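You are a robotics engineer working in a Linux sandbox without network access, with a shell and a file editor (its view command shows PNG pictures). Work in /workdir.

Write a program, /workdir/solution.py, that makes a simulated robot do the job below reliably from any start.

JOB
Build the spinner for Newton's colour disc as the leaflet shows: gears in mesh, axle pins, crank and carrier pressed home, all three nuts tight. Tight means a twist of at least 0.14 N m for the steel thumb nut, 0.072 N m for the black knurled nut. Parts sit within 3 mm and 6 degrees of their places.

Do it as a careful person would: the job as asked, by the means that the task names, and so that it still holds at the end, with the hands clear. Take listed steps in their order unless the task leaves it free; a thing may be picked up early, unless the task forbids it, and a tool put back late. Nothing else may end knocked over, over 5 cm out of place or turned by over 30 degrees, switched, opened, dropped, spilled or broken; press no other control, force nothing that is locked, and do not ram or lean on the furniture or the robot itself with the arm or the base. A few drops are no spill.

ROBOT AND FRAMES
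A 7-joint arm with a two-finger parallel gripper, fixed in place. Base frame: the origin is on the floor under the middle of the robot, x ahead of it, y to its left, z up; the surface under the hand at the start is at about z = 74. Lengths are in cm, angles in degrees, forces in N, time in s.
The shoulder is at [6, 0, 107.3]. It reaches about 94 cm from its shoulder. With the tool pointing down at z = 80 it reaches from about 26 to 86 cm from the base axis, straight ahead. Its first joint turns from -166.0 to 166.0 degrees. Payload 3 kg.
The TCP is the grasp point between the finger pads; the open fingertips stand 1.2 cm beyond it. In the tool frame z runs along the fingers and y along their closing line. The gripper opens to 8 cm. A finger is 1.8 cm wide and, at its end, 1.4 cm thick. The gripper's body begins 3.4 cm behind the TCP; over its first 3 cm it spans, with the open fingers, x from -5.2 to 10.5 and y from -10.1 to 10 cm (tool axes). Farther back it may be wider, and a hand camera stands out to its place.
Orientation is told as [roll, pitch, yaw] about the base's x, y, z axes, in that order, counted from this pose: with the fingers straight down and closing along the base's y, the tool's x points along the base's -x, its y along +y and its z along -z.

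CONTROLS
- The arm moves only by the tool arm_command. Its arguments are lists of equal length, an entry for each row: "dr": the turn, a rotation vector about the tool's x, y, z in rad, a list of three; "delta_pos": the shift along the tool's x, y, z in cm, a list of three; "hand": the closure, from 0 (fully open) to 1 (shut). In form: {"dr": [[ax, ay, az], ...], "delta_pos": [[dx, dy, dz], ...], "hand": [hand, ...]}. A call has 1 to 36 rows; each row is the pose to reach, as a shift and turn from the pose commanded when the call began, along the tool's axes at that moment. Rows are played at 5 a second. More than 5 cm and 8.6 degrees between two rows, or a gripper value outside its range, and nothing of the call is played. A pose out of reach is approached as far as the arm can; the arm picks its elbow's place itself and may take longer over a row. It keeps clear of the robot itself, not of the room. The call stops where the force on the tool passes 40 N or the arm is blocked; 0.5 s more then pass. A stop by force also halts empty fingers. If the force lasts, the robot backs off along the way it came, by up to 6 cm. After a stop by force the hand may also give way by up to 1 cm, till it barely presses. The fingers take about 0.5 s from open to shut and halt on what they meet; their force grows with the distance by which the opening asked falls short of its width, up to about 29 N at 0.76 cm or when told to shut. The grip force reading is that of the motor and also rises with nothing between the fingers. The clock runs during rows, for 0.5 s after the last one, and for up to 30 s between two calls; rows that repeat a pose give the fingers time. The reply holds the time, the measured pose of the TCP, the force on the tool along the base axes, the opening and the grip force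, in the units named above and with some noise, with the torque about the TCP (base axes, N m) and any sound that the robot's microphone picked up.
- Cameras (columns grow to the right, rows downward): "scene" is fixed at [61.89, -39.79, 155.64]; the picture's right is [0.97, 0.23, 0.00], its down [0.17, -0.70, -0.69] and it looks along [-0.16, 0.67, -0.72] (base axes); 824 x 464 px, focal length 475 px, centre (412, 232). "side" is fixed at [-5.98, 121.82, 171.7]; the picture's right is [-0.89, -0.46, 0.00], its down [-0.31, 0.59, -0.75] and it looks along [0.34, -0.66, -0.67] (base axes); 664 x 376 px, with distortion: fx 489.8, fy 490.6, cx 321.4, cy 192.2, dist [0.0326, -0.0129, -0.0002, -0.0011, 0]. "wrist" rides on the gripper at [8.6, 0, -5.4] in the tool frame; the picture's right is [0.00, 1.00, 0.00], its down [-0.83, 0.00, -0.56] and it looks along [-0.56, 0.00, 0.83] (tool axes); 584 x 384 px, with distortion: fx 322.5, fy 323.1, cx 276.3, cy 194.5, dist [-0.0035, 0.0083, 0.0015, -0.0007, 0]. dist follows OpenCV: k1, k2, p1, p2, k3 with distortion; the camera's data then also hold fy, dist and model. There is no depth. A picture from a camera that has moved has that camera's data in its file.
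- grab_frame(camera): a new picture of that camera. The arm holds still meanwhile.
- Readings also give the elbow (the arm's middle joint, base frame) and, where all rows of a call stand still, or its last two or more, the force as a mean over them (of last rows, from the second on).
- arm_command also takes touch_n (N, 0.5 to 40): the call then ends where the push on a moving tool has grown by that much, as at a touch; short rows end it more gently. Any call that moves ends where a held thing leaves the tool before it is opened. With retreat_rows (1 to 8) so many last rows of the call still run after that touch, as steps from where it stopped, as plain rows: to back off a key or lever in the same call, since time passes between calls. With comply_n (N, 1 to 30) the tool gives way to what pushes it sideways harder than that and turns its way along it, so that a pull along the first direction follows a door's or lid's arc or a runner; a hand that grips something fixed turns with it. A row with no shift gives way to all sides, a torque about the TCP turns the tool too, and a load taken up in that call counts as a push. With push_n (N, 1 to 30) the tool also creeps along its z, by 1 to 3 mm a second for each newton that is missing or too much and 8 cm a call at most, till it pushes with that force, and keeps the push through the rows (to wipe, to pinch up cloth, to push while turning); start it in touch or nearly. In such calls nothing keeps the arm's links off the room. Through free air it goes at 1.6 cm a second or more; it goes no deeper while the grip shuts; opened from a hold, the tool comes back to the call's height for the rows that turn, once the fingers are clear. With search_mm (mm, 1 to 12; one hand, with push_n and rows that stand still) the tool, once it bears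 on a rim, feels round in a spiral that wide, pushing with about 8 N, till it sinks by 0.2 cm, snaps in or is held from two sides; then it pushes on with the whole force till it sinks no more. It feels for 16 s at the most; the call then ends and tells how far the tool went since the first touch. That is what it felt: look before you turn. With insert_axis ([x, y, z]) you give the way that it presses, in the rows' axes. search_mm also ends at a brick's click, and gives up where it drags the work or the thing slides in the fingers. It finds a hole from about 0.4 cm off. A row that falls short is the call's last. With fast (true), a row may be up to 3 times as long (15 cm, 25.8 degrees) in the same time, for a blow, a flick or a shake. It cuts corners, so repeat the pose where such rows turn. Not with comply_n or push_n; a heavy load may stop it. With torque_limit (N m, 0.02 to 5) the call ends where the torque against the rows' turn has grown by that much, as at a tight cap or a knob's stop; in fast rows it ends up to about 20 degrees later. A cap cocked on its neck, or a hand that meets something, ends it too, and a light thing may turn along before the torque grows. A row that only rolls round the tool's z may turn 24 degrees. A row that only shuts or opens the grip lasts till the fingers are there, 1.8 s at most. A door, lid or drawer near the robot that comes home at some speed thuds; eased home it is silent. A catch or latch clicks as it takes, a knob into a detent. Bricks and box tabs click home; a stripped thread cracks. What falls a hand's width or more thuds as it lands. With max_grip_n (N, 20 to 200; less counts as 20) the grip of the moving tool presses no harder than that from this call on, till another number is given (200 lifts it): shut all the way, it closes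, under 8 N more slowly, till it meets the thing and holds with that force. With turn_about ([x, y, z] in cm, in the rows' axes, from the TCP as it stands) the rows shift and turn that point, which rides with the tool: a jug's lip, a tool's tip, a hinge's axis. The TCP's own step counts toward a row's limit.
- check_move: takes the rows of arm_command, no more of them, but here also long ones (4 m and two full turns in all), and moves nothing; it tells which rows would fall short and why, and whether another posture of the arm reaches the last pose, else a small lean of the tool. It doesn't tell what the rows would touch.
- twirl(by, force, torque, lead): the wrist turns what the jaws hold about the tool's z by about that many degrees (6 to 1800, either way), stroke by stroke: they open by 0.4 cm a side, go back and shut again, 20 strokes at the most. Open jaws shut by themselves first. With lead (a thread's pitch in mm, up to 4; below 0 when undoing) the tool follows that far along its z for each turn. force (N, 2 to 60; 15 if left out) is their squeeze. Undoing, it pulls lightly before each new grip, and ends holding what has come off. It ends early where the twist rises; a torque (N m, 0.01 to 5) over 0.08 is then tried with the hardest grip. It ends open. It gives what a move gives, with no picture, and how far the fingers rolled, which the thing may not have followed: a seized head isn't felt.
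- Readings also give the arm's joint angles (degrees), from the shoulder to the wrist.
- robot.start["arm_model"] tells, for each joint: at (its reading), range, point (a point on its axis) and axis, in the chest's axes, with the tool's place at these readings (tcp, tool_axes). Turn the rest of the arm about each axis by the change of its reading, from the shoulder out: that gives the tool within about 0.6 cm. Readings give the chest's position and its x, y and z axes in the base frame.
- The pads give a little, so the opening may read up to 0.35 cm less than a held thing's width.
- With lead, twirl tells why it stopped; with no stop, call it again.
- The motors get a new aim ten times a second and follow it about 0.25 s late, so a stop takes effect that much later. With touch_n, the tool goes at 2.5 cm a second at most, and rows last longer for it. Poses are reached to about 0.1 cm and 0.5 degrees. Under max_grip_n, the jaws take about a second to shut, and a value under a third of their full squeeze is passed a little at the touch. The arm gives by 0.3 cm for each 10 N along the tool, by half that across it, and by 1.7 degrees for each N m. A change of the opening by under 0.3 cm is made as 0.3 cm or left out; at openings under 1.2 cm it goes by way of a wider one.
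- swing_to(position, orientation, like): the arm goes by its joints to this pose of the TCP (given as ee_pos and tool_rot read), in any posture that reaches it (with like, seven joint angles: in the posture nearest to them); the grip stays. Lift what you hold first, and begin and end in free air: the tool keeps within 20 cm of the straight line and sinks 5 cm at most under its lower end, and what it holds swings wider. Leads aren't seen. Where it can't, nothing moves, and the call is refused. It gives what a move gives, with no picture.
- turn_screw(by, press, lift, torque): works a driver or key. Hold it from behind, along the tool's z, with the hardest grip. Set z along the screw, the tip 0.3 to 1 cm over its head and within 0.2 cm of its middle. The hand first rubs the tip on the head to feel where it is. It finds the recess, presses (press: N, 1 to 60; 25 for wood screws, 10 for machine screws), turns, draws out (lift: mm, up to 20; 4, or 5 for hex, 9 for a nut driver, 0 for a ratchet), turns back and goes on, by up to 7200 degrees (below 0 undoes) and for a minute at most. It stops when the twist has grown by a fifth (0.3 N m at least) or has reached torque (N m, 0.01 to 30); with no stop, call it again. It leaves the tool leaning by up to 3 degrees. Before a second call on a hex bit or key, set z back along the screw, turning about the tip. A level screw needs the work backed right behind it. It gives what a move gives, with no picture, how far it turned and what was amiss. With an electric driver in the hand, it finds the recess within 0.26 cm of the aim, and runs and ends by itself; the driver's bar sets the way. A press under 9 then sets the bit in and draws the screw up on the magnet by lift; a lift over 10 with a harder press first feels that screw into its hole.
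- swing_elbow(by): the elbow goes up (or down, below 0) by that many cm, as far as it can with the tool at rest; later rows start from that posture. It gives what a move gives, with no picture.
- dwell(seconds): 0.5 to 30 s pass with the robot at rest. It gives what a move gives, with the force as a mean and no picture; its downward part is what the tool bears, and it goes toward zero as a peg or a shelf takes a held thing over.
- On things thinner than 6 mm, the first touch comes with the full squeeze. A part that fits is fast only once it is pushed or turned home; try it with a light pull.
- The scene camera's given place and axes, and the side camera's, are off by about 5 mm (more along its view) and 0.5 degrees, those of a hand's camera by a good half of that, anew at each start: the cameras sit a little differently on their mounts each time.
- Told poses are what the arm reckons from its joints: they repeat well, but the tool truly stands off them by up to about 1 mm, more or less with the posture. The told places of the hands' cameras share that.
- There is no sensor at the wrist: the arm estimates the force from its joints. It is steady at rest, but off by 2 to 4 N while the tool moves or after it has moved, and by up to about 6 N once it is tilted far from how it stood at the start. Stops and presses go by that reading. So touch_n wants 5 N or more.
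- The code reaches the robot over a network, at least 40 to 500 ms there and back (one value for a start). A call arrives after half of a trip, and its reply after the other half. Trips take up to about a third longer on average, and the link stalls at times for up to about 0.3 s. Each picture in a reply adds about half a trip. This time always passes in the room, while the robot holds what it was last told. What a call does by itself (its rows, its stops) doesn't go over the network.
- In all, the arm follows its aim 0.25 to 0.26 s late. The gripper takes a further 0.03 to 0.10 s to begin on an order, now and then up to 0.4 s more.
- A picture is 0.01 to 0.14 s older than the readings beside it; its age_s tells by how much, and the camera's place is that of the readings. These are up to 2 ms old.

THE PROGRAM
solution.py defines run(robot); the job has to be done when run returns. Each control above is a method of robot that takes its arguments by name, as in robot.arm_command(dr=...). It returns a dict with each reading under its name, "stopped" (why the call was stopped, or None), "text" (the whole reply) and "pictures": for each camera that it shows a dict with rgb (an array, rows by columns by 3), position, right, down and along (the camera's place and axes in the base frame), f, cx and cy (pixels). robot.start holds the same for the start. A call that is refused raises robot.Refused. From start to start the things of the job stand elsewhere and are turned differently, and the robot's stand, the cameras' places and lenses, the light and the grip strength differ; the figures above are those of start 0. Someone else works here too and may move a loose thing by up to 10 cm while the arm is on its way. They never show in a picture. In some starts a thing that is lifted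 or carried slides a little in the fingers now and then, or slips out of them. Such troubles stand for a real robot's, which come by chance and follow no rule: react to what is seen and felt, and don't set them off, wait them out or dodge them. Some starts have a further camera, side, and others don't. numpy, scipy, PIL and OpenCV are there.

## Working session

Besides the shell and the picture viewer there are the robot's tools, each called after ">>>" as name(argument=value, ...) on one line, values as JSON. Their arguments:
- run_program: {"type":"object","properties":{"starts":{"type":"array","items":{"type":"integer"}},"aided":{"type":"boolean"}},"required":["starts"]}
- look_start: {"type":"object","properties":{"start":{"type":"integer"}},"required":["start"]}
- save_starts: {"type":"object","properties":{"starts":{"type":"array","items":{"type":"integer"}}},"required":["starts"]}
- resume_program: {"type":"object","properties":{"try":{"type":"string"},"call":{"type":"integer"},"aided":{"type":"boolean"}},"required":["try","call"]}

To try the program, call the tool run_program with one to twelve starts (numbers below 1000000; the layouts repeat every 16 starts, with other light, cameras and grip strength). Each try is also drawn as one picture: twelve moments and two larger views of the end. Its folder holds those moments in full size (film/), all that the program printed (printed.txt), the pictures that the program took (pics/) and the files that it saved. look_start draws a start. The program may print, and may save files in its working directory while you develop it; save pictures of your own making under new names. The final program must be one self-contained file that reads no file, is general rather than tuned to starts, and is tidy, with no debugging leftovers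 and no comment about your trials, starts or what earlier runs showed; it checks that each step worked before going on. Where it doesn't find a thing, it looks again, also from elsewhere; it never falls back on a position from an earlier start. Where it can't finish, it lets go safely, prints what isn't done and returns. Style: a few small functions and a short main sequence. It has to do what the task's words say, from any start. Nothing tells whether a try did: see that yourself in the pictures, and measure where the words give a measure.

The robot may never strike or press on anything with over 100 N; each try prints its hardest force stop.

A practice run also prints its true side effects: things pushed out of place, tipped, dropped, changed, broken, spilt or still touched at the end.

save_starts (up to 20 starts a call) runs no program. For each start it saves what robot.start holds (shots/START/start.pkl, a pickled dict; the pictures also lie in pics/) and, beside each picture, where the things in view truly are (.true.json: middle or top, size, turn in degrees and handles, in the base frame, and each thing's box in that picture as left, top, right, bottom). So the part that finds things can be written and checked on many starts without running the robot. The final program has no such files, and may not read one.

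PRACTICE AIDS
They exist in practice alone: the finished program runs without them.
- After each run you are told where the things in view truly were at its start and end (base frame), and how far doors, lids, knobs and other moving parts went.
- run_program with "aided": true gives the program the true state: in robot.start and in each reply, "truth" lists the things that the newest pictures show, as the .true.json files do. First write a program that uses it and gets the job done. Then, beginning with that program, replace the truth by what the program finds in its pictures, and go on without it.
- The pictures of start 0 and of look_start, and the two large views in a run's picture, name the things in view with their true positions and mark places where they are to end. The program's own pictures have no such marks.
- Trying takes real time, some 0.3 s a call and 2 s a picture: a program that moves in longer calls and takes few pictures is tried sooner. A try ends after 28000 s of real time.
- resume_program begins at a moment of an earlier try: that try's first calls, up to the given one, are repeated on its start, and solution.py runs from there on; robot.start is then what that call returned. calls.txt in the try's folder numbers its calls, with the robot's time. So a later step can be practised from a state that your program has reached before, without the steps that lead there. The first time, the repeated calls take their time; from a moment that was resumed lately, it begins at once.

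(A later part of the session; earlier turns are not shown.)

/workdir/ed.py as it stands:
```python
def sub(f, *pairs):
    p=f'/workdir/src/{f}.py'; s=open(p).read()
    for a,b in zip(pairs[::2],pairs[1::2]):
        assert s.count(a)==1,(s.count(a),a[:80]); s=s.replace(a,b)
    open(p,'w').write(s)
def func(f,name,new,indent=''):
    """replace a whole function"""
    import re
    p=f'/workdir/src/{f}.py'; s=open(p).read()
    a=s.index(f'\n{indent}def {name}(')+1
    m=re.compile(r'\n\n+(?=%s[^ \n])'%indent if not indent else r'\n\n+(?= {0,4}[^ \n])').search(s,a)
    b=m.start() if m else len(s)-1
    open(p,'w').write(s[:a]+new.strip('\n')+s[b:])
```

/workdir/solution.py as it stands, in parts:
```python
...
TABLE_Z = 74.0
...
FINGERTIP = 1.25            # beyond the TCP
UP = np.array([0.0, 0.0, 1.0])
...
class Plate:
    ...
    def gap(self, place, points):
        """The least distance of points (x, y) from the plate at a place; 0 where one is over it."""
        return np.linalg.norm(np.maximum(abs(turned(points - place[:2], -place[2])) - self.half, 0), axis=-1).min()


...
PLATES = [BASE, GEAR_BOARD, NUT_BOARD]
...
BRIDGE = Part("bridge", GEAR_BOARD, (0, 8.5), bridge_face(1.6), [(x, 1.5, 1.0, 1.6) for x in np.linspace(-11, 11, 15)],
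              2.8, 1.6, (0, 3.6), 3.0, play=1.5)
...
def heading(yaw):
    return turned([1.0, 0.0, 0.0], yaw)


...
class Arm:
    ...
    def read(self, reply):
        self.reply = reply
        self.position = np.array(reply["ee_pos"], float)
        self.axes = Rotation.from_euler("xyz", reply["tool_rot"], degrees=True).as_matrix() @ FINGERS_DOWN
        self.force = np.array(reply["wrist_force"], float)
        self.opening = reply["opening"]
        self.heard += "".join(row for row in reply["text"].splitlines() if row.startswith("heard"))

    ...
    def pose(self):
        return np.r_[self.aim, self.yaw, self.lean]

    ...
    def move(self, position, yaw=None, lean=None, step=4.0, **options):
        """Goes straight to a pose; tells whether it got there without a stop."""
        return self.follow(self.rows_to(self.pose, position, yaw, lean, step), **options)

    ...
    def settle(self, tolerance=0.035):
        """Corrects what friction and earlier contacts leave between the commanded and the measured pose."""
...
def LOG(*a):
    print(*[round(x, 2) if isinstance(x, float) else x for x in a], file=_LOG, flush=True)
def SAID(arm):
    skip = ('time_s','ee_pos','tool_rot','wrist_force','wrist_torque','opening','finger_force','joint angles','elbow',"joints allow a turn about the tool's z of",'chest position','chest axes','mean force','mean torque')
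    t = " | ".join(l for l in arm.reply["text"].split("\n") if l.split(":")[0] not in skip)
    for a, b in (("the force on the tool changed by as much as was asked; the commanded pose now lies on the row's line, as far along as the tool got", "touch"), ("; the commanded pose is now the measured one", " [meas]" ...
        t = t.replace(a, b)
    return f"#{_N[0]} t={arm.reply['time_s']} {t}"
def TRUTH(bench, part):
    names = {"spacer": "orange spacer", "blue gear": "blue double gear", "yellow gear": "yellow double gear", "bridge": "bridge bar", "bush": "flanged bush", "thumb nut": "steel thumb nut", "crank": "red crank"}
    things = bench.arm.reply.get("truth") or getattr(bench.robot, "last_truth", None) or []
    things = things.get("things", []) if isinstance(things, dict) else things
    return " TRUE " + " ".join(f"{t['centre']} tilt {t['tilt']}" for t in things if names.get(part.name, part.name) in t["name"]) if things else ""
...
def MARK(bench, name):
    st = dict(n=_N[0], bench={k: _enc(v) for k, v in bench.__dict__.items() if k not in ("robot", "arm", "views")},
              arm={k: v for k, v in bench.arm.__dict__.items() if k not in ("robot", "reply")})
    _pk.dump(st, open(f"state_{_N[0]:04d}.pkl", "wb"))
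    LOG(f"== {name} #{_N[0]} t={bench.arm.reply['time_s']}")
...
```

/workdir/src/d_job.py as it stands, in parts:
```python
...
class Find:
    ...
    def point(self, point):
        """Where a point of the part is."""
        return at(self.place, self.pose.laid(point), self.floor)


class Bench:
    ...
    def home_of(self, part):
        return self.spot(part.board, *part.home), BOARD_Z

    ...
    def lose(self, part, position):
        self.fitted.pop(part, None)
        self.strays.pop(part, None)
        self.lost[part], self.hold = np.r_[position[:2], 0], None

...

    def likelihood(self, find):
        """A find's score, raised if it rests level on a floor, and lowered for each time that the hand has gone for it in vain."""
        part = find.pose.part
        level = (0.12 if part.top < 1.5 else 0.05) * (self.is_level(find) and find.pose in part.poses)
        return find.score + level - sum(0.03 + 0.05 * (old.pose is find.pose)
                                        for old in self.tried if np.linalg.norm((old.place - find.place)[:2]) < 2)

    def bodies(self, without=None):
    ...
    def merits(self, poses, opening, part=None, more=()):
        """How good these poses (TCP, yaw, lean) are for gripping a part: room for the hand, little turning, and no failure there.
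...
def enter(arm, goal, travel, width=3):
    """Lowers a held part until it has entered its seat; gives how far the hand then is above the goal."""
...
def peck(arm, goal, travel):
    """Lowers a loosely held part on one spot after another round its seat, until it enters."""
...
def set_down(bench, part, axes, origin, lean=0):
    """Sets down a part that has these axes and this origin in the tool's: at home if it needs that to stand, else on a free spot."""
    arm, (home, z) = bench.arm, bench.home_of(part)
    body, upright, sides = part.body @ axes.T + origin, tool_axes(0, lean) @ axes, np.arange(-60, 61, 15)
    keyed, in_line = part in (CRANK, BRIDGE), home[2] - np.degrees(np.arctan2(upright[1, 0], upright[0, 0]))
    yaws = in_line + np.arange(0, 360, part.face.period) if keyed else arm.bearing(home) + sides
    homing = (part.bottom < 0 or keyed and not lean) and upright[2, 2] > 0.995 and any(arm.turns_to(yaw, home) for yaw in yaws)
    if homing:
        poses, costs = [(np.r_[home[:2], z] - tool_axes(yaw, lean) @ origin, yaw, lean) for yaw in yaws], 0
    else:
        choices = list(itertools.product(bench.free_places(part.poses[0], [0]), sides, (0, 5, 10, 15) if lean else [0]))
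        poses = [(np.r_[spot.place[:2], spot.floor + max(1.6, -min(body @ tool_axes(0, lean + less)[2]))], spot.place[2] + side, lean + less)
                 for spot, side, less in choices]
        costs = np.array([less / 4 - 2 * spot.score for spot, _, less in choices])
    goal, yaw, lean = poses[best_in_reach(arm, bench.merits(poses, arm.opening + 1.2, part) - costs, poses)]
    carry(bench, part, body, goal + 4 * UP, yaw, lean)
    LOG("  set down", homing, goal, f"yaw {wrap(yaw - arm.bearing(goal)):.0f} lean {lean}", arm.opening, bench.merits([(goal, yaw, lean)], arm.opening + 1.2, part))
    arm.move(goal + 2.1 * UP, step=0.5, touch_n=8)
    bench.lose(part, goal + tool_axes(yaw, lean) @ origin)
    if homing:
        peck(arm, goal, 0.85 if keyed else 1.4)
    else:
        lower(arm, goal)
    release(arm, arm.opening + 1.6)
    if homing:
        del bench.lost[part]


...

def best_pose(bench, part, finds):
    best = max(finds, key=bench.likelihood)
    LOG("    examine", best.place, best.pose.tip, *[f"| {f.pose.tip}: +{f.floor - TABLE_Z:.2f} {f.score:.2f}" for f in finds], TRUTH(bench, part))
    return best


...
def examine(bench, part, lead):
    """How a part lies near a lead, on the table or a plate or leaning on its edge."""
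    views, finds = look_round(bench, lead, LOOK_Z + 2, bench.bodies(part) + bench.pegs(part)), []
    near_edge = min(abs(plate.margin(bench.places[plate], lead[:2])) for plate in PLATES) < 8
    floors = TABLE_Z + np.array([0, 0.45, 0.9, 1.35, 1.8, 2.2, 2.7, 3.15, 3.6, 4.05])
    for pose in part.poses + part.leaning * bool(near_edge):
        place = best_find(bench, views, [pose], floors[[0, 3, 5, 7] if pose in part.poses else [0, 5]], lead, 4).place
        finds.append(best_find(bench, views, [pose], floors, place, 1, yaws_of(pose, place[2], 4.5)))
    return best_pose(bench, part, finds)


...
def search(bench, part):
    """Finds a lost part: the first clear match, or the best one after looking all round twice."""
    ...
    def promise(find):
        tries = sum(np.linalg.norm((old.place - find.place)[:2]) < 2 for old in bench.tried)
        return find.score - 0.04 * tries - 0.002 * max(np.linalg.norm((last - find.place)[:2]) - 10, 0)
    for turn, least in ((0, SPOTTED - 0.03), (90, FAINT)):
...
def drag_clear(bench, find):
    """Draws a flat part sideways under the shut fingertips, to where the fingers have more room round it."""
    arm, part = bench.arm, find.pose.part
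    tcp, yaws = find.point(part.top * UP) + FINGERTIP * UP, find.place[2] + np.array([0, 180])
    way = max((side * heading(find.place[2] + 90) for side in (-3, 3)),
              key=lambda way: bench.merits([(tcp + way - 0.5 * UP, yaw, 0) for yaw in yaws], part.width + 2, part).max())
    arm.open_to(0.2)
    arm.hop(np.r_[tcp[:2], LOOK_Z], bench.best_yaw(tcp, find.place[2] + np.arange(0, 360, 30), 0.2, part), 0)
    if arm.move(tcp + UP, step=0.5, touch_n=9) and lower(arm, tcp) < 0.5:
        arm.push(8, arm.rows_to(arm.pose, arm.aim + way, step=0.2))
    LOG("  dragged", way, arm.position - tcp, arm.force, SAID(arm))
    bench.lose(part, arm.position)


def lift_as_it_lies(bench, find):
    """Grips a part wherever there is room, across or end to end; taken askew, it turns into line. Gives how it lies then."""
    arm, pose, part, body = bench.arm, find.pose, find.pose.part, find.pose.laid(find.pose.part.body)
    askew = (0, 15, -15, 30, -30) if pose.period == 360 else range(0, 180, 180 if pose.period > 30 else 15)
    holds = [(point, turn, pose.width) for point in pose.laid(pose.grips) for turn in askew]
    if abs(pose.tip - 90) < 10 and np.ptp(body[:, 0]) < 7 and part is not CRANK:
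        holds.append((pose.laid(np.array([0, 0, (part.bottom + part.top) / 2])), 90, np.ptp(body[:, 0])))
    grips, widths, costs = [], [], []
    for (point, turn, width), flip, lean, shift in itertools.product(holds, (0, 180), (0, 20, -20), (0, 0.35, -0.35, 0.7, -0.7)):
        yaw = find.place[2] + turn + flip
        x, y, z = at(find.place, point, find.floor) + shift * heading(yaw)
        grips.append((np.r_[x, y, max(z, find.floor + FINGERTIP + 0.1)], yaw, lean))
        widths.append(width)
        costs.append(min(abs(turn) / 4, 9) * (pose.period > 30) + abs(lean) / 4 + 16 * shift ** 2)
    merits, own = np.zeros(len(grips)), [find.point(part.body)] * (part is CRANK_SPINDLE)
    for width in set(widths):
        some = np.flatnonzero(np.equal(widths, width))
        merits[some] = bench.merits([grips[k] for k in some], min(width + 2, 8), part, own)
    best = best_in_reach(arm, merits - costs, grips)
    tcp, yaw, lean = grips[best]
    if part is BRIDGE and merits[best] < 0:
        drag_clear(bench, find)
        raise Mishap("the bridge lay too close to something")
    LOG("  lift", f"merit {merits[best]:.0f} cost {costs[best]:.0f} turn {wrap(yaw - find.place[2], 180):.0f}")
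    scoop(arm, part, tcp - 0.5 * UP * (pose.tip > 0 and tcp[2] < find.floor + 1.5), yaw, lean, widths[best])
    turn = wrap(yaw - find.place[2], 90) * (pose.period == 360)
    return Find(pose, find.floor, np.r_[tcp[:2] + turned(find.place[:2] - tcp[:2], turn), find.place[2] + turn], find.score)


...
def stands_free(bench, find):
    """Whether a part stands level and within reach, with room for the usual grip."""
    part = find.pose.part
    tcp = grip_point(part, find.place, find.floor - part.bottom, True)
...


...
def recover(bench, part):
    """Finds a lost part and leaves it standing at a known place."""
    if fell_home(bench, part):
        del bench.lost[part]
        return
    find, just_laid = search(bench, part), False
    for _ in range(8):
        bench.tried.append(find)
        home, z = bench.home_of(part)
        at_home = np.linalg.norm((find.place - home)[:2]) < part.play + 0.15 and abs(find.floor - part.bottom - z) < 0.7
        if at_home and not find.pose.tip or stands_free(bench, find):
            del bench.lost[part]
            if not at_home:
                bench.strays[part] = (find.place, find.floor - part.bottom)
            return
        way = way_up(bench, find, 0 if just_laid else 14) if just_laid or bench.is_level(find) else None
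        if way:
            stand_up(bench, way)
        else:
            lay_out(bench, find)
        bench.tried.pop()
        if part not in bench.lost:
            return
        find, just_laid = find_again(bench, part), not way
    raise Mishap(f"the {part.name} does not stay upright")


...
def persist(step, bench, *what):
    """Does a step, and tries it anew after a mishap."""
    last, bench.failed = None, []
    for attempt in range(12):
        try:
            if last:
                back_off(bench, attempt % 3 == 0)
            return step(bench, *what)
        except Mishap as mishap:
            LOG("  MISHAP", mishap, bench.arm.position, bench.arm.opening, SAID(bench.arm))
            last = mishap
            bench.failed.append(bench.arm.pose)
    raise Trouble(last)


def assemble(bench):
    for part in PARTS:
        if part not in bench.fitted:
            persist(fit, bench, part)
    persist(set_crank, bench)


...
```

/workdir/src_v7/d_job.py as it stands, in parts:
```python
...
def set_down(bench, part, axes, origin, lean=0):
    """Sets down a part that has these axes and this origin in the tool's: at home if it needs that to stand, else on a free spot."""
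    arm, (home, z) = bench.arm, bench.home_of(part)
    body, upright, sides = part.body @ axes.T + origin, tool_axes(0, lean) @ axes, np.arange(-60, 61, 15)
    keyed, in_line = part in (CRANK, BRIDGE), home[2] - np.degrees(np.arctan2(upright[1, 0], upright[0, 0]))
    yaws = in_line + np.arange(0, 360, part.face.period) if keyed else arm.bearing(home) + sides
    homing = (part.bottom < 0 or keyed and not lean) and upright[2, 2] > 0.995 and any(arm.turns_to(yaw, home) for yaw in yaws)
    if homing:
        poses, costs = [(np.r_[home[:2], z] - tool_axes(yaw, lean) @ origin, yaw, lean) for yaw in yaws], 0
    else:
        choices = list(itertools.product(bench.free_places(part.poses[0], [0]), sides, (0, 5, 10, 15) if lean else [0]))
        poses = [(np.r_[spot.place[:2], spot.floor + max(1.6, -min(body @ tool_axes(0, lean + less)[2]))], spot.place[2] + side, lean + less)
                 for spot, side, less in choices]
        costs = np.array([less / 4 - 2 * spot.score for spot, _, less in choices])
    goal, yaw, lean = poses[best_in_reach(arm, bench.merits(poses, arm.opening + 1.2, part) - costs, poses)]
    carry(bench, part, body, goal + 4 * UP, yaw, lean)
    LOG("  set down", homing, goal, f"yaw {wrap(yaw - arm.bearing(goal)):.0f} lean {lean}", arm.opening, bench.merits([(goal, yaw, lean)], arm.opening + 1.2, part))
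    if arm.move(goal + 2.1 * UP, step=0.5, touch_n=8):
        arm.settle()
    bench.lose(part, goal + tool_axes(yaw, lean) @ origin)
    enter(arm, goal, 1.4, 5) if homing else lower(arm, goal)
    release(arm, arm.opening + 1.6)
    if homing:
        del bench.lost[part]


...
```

```bash
cd /workdir && python3 - <<'E'
from ed import *
import re
f='d_job'
p='/workdir/src/d_job.py'; s=open(p).read()
for name in ('peck','best_pose'):
    a=s.index(f'\ndef {name}(')+1; b=re.compile(r'\n\n\n(?=[^ \n])').search(s,a).end(); s=s[:a]+s[b:]
s=s.replace('    return best_pose(bench, part, finds)\n','''    LOG("    examine", max(finds, key=bench.likelihood).place, *[f"| {f.pose.tip}: +{f.floor - TABLE_Z:.2f} {f.score:.2f}" for f in finds], TRUTH(bench, part))
    return max(finds, key=bench.likelihood)
''')
open(p,'w').write(s)
sub(f,'''    arm.move(goal + 2.1 * UP, step=0.5, touch_n=8)
    bench.lose(''','''    if arm.move(goal + 2.1 * UP, step=0.5, touch_n=8):
        arm.settle()
    bench.lose(''',
'peck(arm, goal, 0.85 if keyed else 1.4)','enter(arm, goal, 0.85 if keyed else 1.4, 5)',
'''    def likelihood(self, find):''','''    def tries(self, find):
        """The finds at the same place that the hand has gone for in vain."""
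        return [old for old in self.tried if np.linalg.norm((old.place - find.place)[:2]) < 2]

    def likelihood(self, find):''',
'''        return find.score + level - sum(0.03 + 0.05 * (old.pose is find.pose)
                                        for old in self.tried if np.linalg.norm((old.place - find.place)[:2]) < 2)
''','''        return find.score + level - sum(0.03 + 0.05 * (old.pose is find.pose) for old in self.tries(find))
''',
'''        tries = sum(np.linalg.norm((old.place - find.place)[:2]) < 2 for old in bench.tried)
        return find.score - 0.04 * tries - 0.002''','''        return find.score - 0.04 * len(bench.tries(find)) - 0.002''',
'''        bench.tried.append(find)
        home, z = bench.home_of(part)
''','''        trusted = just_laid or not bench.tries(find)
        bench.tried.append(find)
        home, z = bench.home_of(part)
''',
'''        if at_home and not find.pose.tip or stands_free(bench, find):''','''        if trusted and (at_home and not find.pose.tip or stands_free(bench, find)):''',
'''    tcp, yaws = find.point(part.top * UP) + FINGERTIP * UP, find.place[2] + np.array([0, 180])
    way = max((side * heading(find.place[2] + 90) for side in (-3, 3)),
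              key=lambda way: bench.merits([(tcp + way - 0.5 * UP, yaw, 0) for yaw in yaws], part.width + 2, part).max())
''','''    tcp, walls = find.point(part.top * UP) + FINGERTIP * UP, [plate for plate in PLATES if plate.z > find.floor + 1]
    way = max((side * heading(find.place[2] + 90) for side in (-3, 3)),
              key=lambda way: min([plate.gap(bench.places[plate], (tcp + way)[:2]) for plate in walls], default=0))
''',
'''"""Draws a flat part sideways under the shut fingertips, to where the fingers have more room round it."""''','''"""Draws a flat part sideways under the shut fingertips, away from the plate that it lies next to."""''',
'''    if part is BRIDGE and merits[best] < 0:''','''    if part is BRIDGE and merits[best] < 0 and find.floor < TABLE_Z + 0.3:''',
'''            last = mishap
''','''            print(f"At {bench.arm.reply['time_s']:.0f} s: {mishap}.")
            last = mishap
''')
sub(f,'''    tcp, walls = find.point(part.top * UP) + FINGERTIP * UP, [plate for plate in PLATES if plate.z > find.floor + 1]
    way = max((side * heading(find.place[2] + 90) for side in (-3, 3)),
              key=lambda way: min([plate.gap(bench.places[plate], (tcp + way)[:2]) for plate in walls], default=0))
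''','''    tcp = find.point(part.top * UP) + FINGERTIP * UP
    way = max((side * heading(find.place[2] + 90) for side in (-3, 3)),
              key=lambda way: min(plate.gap(bench.places[plate], (tcp + way)[:2]) for plate in PLATES))
''',
'''        assemble(bench)
    except''','''        assemble(bench)
        print("All parts are fitted and the three nuts are tight.")
    except''')
sub('z_debug','if k not in ("robot", "arm", "views")','if k not in ("robot", "arm", "views", "tried")')
E
cat > final.py <<'E'
import ast,re
s=''.join(open(f'/workdir/src/{n}.py').read() for n in ('a_model','b_vision','c_arm','d_job'))
s=''.join(l for l in s.splitlines(True) if not l.strip().startswith('LOG('))
assert not re.search(r'\b(LOG|SAID|TRUTH|MARK)\b|open\(',s)
open('/workdir/solution.py','w').write(s); tree=ast.parse(s)
for fn in ast.walk(tree):
    if isinstance(fn,ast.FunctionDef):
        names=[n for n in ast.walk(fn) if isinstance(n,ast.Name)]; loads={n.id for n in names if isinstance(n.ctx,ast.Load)}
        un={n.id for n in names if isinstance(n.ctx,ast.Store)}|{a.arg for a in fn.args.args}
        un=un-loads-{'_','self'}
        if un: print('unused in',fn.name,un)
for n in re.findall(r'^\s*def (\w+)|^([A-Z_]+) =',s,re.M):
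    n=n[0] or n[1]
    if len(re.findall(r'\b'+n+r'\b',s))<2: print('unused',n)
print(len(s.splitlines()),'lines; longest',max(map(len,s.splitlines())))
E
python3 final.py; grep -n "def recover" -A26 src/d_job.py
```

```text
unused in mesh_yaw {'score'}
unused in inspect {'found'}
1779 lines; longest 149
603:def recover(bench, part):
604-    """Finds a lost part and leaves it standing at a known place."""
605-    if fell_home(bench, part):
606-        del bench.lost[part]
607-        return
608-    find, just_laid = search(bench, part), False
609-    for _ in range(8):
610-        trusted = just_laid or not bench.tries(find)
611-        bench.tried.append(find)
612-        home, z = bench.home_of(part)
613-        at_home = np.linalg.norm((find.place - home)[:2]) < part.play + 0.15 and abs(find.floor - part.bottom - z) < 0.7
614-        if trusted and (at_home and not find.pose.tip or stands_free(bench, find)):
615-            del bench.lost[part]
616-            if not at_home:
617-                bench.strays[part] = (find.place, find.floor - part.bottom)
618-            return
619-        way = way_up(bench, find, 0 if just_laid else 14) if just_laid or bench.is_level(find) else None
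620-        if way:
621-            stand_up(bench, way)
622-        else:
623-            lay_out(bench, find)
624-        bench.tried.pop()
625-        if part not in bench.lost:
626-            return
627-        find, just_laid = find_again(bench, part), not way
628-    raise Mishap(f"the {part.name} does not stay upright")
629-
```

```bash
cd /workdir && ls && wc -l solution.py src/*.py && cp -r src src_v9 && grep -n "score" src/d_job.py | head -20 && grep -n "found" src/d_job.py | head -30
```

```text
__pycache__
build.sh
cal1.py
cases.py
dv.py
e7.py
e8.py
e9.py
ed.py
exams.pkl
exams.py
final.py
geo.py
lay.py
layouts.pkl
lg.sh
lg2.sh
lib0.py
m2.py
m3.py
m4.py
meas.py
mkset.py
mock.py
mont.py
p4.npy
pics
rs.py
runs
set.pkl
shots
solution.py
src
src_v1
src_v2
src_v3
src_v4
src_v4pre
src_v5
src_v6
src_v7
src_v8
st.py
start0
t1.py
t10.py
t11.py
t12.py
t13.py
t14.py
t15.py
t16.py
t17.py
t18.py
t2.py
t20.py
t21.py
t22.py
t23.py
t24.py
t25.py
t26.py
t27.pkl
t27.py
t28.py
t3.py
t4.py
t5.py
t6.py
t7.py
t8.py
t9.py
v
vis.py
x1.py
x10.py
x2.py
x3.py
x4.py
x5.py
x6.py
x7.py
x7_head.py
x7_plan.py
x8.py
x9.py
  1779 solution.py
   312 src/a_model.py
   242 src/b_vision.py
   218 src/c_arm.py
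  1045 src/d_job.py
    66 src/z_debug.py
  3662 total
6:TRACE = 0.2                 # the score under which a face is not where it is expected
34:    score: float
91:        """A find's score, raised if it rests level on a floor, and lowered for each time that the hand has gone for it in vain."""
94:        return find.score + level - sum(0.03 + 0.05 * (old.pose is find.pose) for old in self.tries(find))
152:        return sorted(finds, key=lambda find: -find.score)[:20 * len(turns)]
187:            place, score = spot_plate(view, plate, bench.patches(plate), arm.shoulder + 65 * heading(arm.yaw), 45)
188:            if score > best[plate][1]:
189:                best[plate] = (place, score, view)
191:        if turn < 0 and apart > 15 and min(score for _, score, _ in best.values()) > 0.55:
366:        costs = np.array([less / 4 - 2 * spot.score for spot, _, less in choices])
388:        place, score = match_face(views, pose, floor, centre, reach, np.arange(0, pose.period or 1, 7.5) if yaws is None else yaws)
389:        finds.append(Find(pose, floor, place, score / pose.full))
411:    LOG("    examine", max(finds, key=bench.likelihood).place, *[f"| {f.pose.tip}: +{f.floor - TABLE_Z:.2f} {f.score:.2f}" for f in finds], TRUTH(bench, part))
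423:    LOG("    examine", max(finds, key=bench.likelihood).place, *[f"| {f.pose.tip}: +{f.floor - TABLE_Z:.2f} {f.score:.2f}" for f in finds], TRUTH(bench, part))
435:            LOG("  SEARCH", part.name, spot[:2], lead.pose.tip, lead.floor, lead.place, lead.score)
436:            if lead.score < least or arm.distance(lead.place) > REACH + 7:
448:    rise, score = inspect(bench, part, 3, seat[2])
449:    if score > FOUND and rise > SUNK:
460:        return find.score - 0.04 * len(bench.tries(find)) - 0.002 * max(np.linalg.norm((last - find.place)[:2]) - 10, 0)
472:    finds = [find for find in finds if find.score > FAINT]
194:        raise Trouble("the base and the two boards were not all found")
260:        raise Trouble(f"the {plate.name} was not found again")
334:    """Feels for an opening under the held part, in a spiral so many mm wide; tells whether it found one."""
474:        raise Trouble(f"the {part.name} was not found")
709:        found, score = find_face(view.behind([] if at_home else bench.bodies(part)), part.face, z, place, part.play if at_home else 1.2)
710:        LOG(" ", part.name, "seen", found - place, f"{score:.2f} yaw {arm.yaw - arm.bearing(place):.0f}")
712:            return found if part.face.period else np.r_[found[:2], place[2]], z
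716:    raise Trouble(f"the {part.name} was not found")
739:    found, score = find_face(view, face, z, seat, 0.4)
740:    LOG("  mate", found[:2] - seat[:2], wrap(found[2] - seat[2] + 15, 30), score)
741:    return -wrap(found[2] - seat[2] + 15, 30) * 12 / 28
780:    rise, found, score = find_rise(view, part.face, z, place, np.arange(0.15, -0.5, -0.15), 2 * (part in MATES))
781:    shift = turned(found[:2] - place[:2], -arm.yaw)
782:    LOG("  in hand", shift + hold.offset * [0, 1], f"rise {rise:.2f} turn {found[2] - place[2] if part.face.period else 0:.2f} score {score:.2f} open {arm.opening}")
787:    hold.turn += found[2] - place[2] if part in MATES else 0
931:    rise, found, score = find_rise(view, part.face, z, np.r_[seat[:2], yaw], rises, 2 if part is BRIDGE else 15)
932:    LOG("  seated", turned(found[:2] - seat[:2], -bench.arm.yaw), f"rise {rise:.2f} score {score:.2f}")
```

```bash
cd /workdir && sed -n 728,745p src/d_job.py && sed -n 918,936p src/d_job.py && cat final.py
```

```text
                score = match_face([view], part.face, z, place, 0.4, yaws_of(part.face, place[2], 15))[1]
                LOG("  stock", part.name, score)
                if score < TRACE:
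                    locate(bench, part)


def mesh_yaw(bench, part):
    """The turn at which a gear's tooth points into a gap of the pinion that it is to mesh with."""
    mate, face = MATES[part]
    view = look_at(bench.arm, bench.seat_of(mate)[0], LOOK_Z, bench.arm.yaw)
    seat, z = bench.seat_of(mate)
    found, score = find_face(view, face, z, seat, 0.4)
    LOG("  mate", found[:2] - seat[:2], wrap(found[2] - seat[2] + 15, 30), score)
    return -wrap(found[2] - seat[2] + 15, 30) * 12 / 28


def grasp(bench, part, place, z):
    """Grips a part that stands at a place and height."""


JOINS = {**dict.fromkeys([*PINS, CRANK, CARRIER], press_on), **dict.fromkeys(THUMB_NUTS, screw_on), BLACK_NUT: screw_on_spindle}


# ---------------------------------------------------------------- the steps of the job

def inspect(bench, part, gap, yaw):
    """How far over its seat a part is seen to stand, which can't be much more than the gap that was felt; and the score."""
    view = bench.arm.look()
    track(bench, BASE, view)
    seat, z = bench.seat_of(part)
    rises = np.arange(-0.15, np.clip(gap, 0, 3) + 0.6, 0.15)
    rise, found, score = find_rise(view, part.face, z, np.r_[seat[:2], yaw], rises, 2 if part is BRIDGE else 15)
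    LOG("  seated", turned(found[:2] - seat[:2], -bench.arm.yaw), f"rise {rise:.2f} score {score:.2f}")
    return rise, score


def fit(bench, part):
import ast,re
s=''.join(open(f'/workdir/src/{n}.py').read() for n in ('a_model','b_vision','c_arm','d_job'))
s=''.join(l for l in s.splitlines(True) if not l.strip().startswith('LOG('))
assert not re.search(r'\b(LOG|SAID|TRUTH|MARK)\b|open\(',s)
open('/workdir/solution.py','w').write(s); tree=ast.parse(s)
for fn in ast.walk(tree):
    if isinstance(fn,ast.FunctionDef):
        names=[n for n in ast.walk(fn) if isinstance(n,ast.Name)]; loads={n.id for n in names if isinstance(n.ctx,ast.Load)}
        un={n.id for n in names if isinstance(n.ctx,ast.Store)}|{a.arg for a in fn.args.args}
        un=un-loads-{'_','self'}
        if un: print('unused in',fn.name,un)
for n in re.findall(r'^\s*def (\w+)|^([A-Z_]+) =',s,re.M):
    n=n[0] or n[1]
    if len(re.findall(r'\b'+n+r'\b',s))<2: print('unused',n)
print(len(s.splitlines()),'lines; longest',max(map(len,s.splitlines())))
```

```bash
cd /workdir && sed -i '739s/found, score = find_face(view, face, z, seat, 0.4)/found, _ = find_face(view, face, z, seat, 0.4)/; 740s/, score)/)/' src/d_job.py && sed -i '931s/rise, found, score = /rise, _, score = /; 932s/.*/    LOG("  seated", f"rise {rise:.2f} score {score:.2f}")/' src/d_job.py && python3 final.py && sh build.sh && timeout 500 python3 mock.py 3 | tail -5; python3 final.py; grep -c LOG solution.py
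```

```text
1779 lines; longest 149
All parts are fitted and the three nuts are tight.
robot s 981 pics 89 cpu 29
1779 lines; longest 149
0
```

>>> run_program(starts=[112,115])

```text
start 112: the program ran to its end; ended at 1358 s after 635 calls; force stops 0; side effects: none; picture: runs/027_start112/film.png
truly, at the start (base frame, cm): spinner base middle [54.6, 34.7, 78.6], turned 38.0 degrees; pillar middle [66.0, 16.7, 78.5], turned -148.0 degrees; flanged bush middle [72.4, 6.6, 76.9], turned -148.0 degrees; pillar middle [69.2, 11.6, 78.5], turned -148.0 degrees; flanged bush middle [75.6, 1.5, 76.9], turned -148.0 degrees; orange spacer middle [24.5, 51.1, 76.7], turned -137.0 degrees; crank spindle middle [22.5, 64.3, 79.1], turned -47.0 degrees; disc spindle middle [26.9, 42.3, 78.7], turned -32.0 degrees; blue double gear middle [34.1, 51.9, 77.9], turned -47.0 degrees; yellow double gear middle [29.0, 58.8, 77.9], turned -47.0 degrees; bridge bar middle [36.7, 65.9, 77.5], turned -47.0 degrees; colour disc middle [83.1, 10.3, 77.8], turned -148.0 degrees; axle pin middle [16.3, 59.9, 78.0], turned -137.0 degrees; steel thumb nut middle [60.5, 13.2, 76.9], turned -148.0 degrees; axle pin middle [20.4, 55.5, 78.0], turned -137.0 degrees; steel thumb nut middle [63.7, 8.1, 76.9], turned -148.0 degrees
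truly, at the end (base frame, cm): spinner base middle [54.6, 34.7, 78.6], turned 39.0 degrees; pillar middle [63.2, 41.6, 79.0], turned -119.0 degrees; pillar middle [46.0, 27.8, 79.0], turned -149.0 degrees; flanged bush middle [49.9, 30.9, 82.0], turned -137.0 degrees; orange spacer middle [53.0, 33.4, 78.4], turned -159.0 degrees; crank spindle middle [49.8, 30.9, 79.6], turned -104.0 degrees; disc spindle middle [59.4, 38.5, 79.7], turned -103.0 degrees; blue double gear middle [56.1, 36.0, 78.9], turned 83.0 degrees; yellow double gear middle [53.1, 33.4, 79.9], turned -118.0 degrees; bridge bar middle [54.6, 34.7, 81.6], turned -141.0 degrees; colour disc middle [59.5, 38.6, 85.7], turned 169.0 degrees; axle pin middle [53.0, 33.4, 78.5], turned -156.0 degrees; steel thumb nut middle [63.2, 41.5, 82.6], turned -157.0 degrees; axle pin middle [56.1, 36.0, 78.5], turned -175.0 degrees; steel thumb nut middle [46.0, 27.8, 82.6], turned -154.0 degrees; red crank middle [48.4, 29.8, 85.2], turned 38.0 degrees
All parts are fitted and the three nuts are tight.

start 115: the program ran to its end; ended at 1406 s after 620 calls; force stops 0; side effects: none; picture: runs/027_start115/film.png
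truly, at the start (base frame, cm): spinner base middle [46.3, 43.3, 78.6], turned 64.0 degrees; pillar middle [55.8, 20.0, 78.5], turned -131.0 degrees; flanged bush middle [64.9, 12.1, 76.9], turned -131.0 degrees; pillar middle [60.3, 16.1, 78.5], turned -131.0 degrees; flanged bush middle [69.4, 8.2, 76.9], turned -131.0 degrees; orange spacer middle [16.4, 54.3, 76.7], turned -146.0 degrees; crank spindle middle [16.6, 67.6, 79.1], turned -56.0 degrees; disc spindle middle [20.0, 48.9, 79.1], turned -56.0 degrees; blue double gear middle [26.0, 53.5, 77.9], turned -56.0 degrees; yellow double gear middle [22.1, 61.1, 77.9], turned -56.0 degrees; bridge bar middle [30.8, 66.9, 77.5], turned -56.0 degrees; colour disc middle [74.0, 18.8, 77.8], turned -131.0 degrees; axle pin middle [9.8, 64.3, 78.0], turned -146.0 degrees; steel thumb nut middle [51.5, 15.1, 76.9], turned -131.0 degrees; axle pin middle [13.1, 59.3, 78.0], turned -146.0 degrees; steel thumb nut middle [56.1, 11.2, 76.9], turned -131.0 degrees
truly, at the end (base frame, cm): spinner base middle [46.3, 43.3, 78.6], turned 64.0 degrees; pillar middle [51.1, 53.2, 79.0], turned -108.0 degrees; flanged bush middle [48.9, 48.8, 82.0], turned -94.0 degrees; pillar middle [41.5, 33.4, 79.0], turned -120.0 degrees; flanged bush middle [43.6, 37.9, 82.0], turned -116.0 degrees; crank spindle middle [43.6, 37.8, 79.7], turned 67.0 degrees; disc spindle middle [48.9, 48.8, 79.6], turned -172.0 degrees; blue double gear middle [47.2, 45.1, 78.9], turned -76.0 degrees; yellow double gear middle [45.3, 41.5, 79.9], turned -175.0 degrees; bridge bar middle [46.3, 43.3, 81.6], turned -116.0 degrees; colour disc middle [48.8, 48.8, 85.7], turned 133.0 degrees; axle pin middle [45.4, 41.5, 78.5], turned 150.0 degrees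; steel thumb nut middle [51.0, 53.2, 82.6], turned -129.0 degrees; axle pin middle [47.2, 45.1, 78.5], turned -164.0 degrees; steel thumb nut middle [41.5, 33.4, 82.6], turned -130.0 degrees; red crank middle [42.9, 36.3, 85.2], turned 66.0 degrees
All parts are fitted and the three nuts are tight.
```

View /workdir/runs/027_start112/film.png

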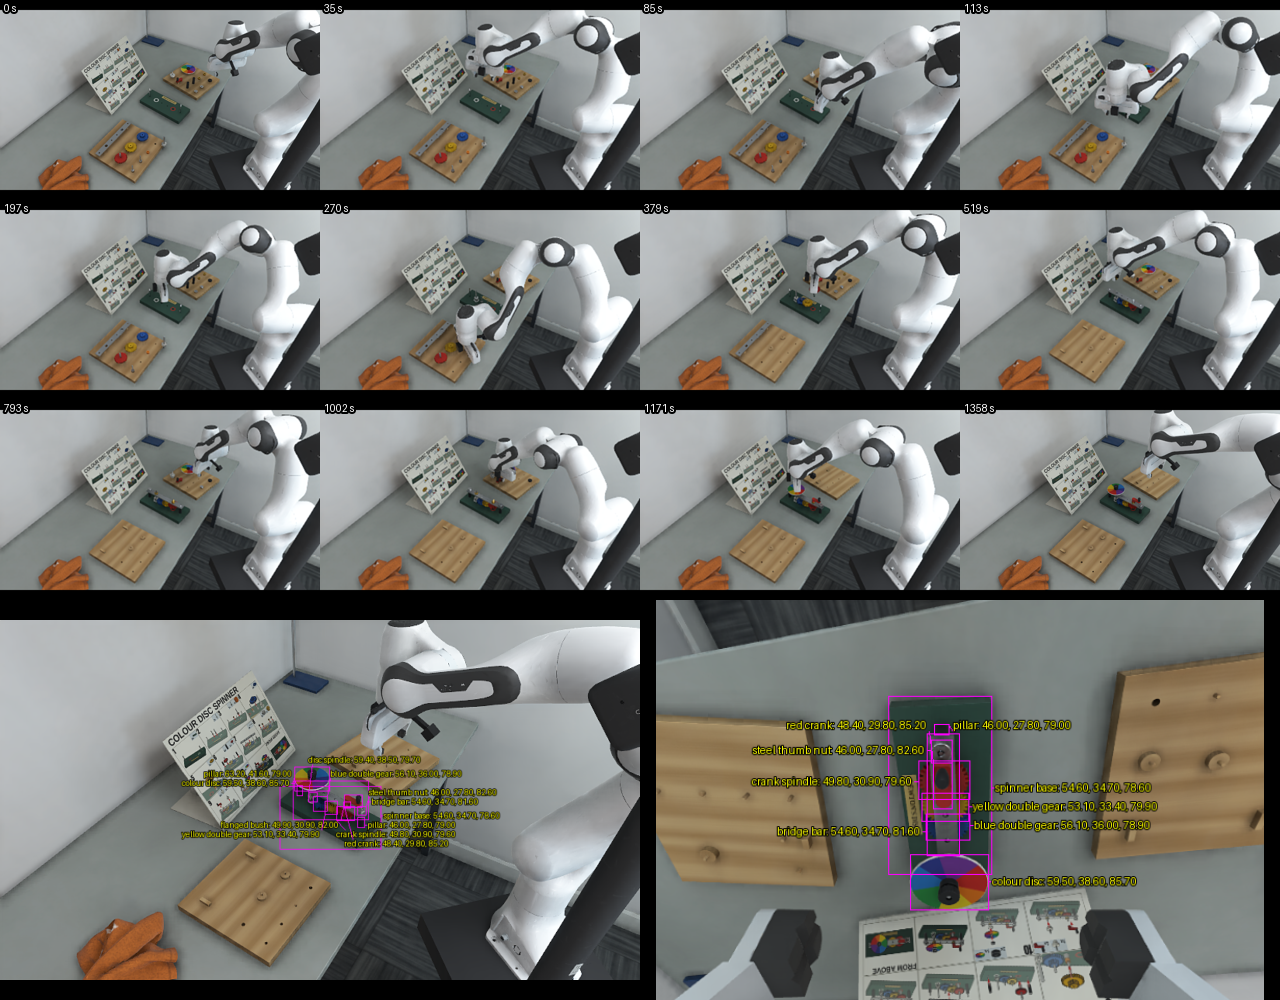

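```bash
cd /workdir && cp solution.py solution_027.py
```

```text
(no output)
```

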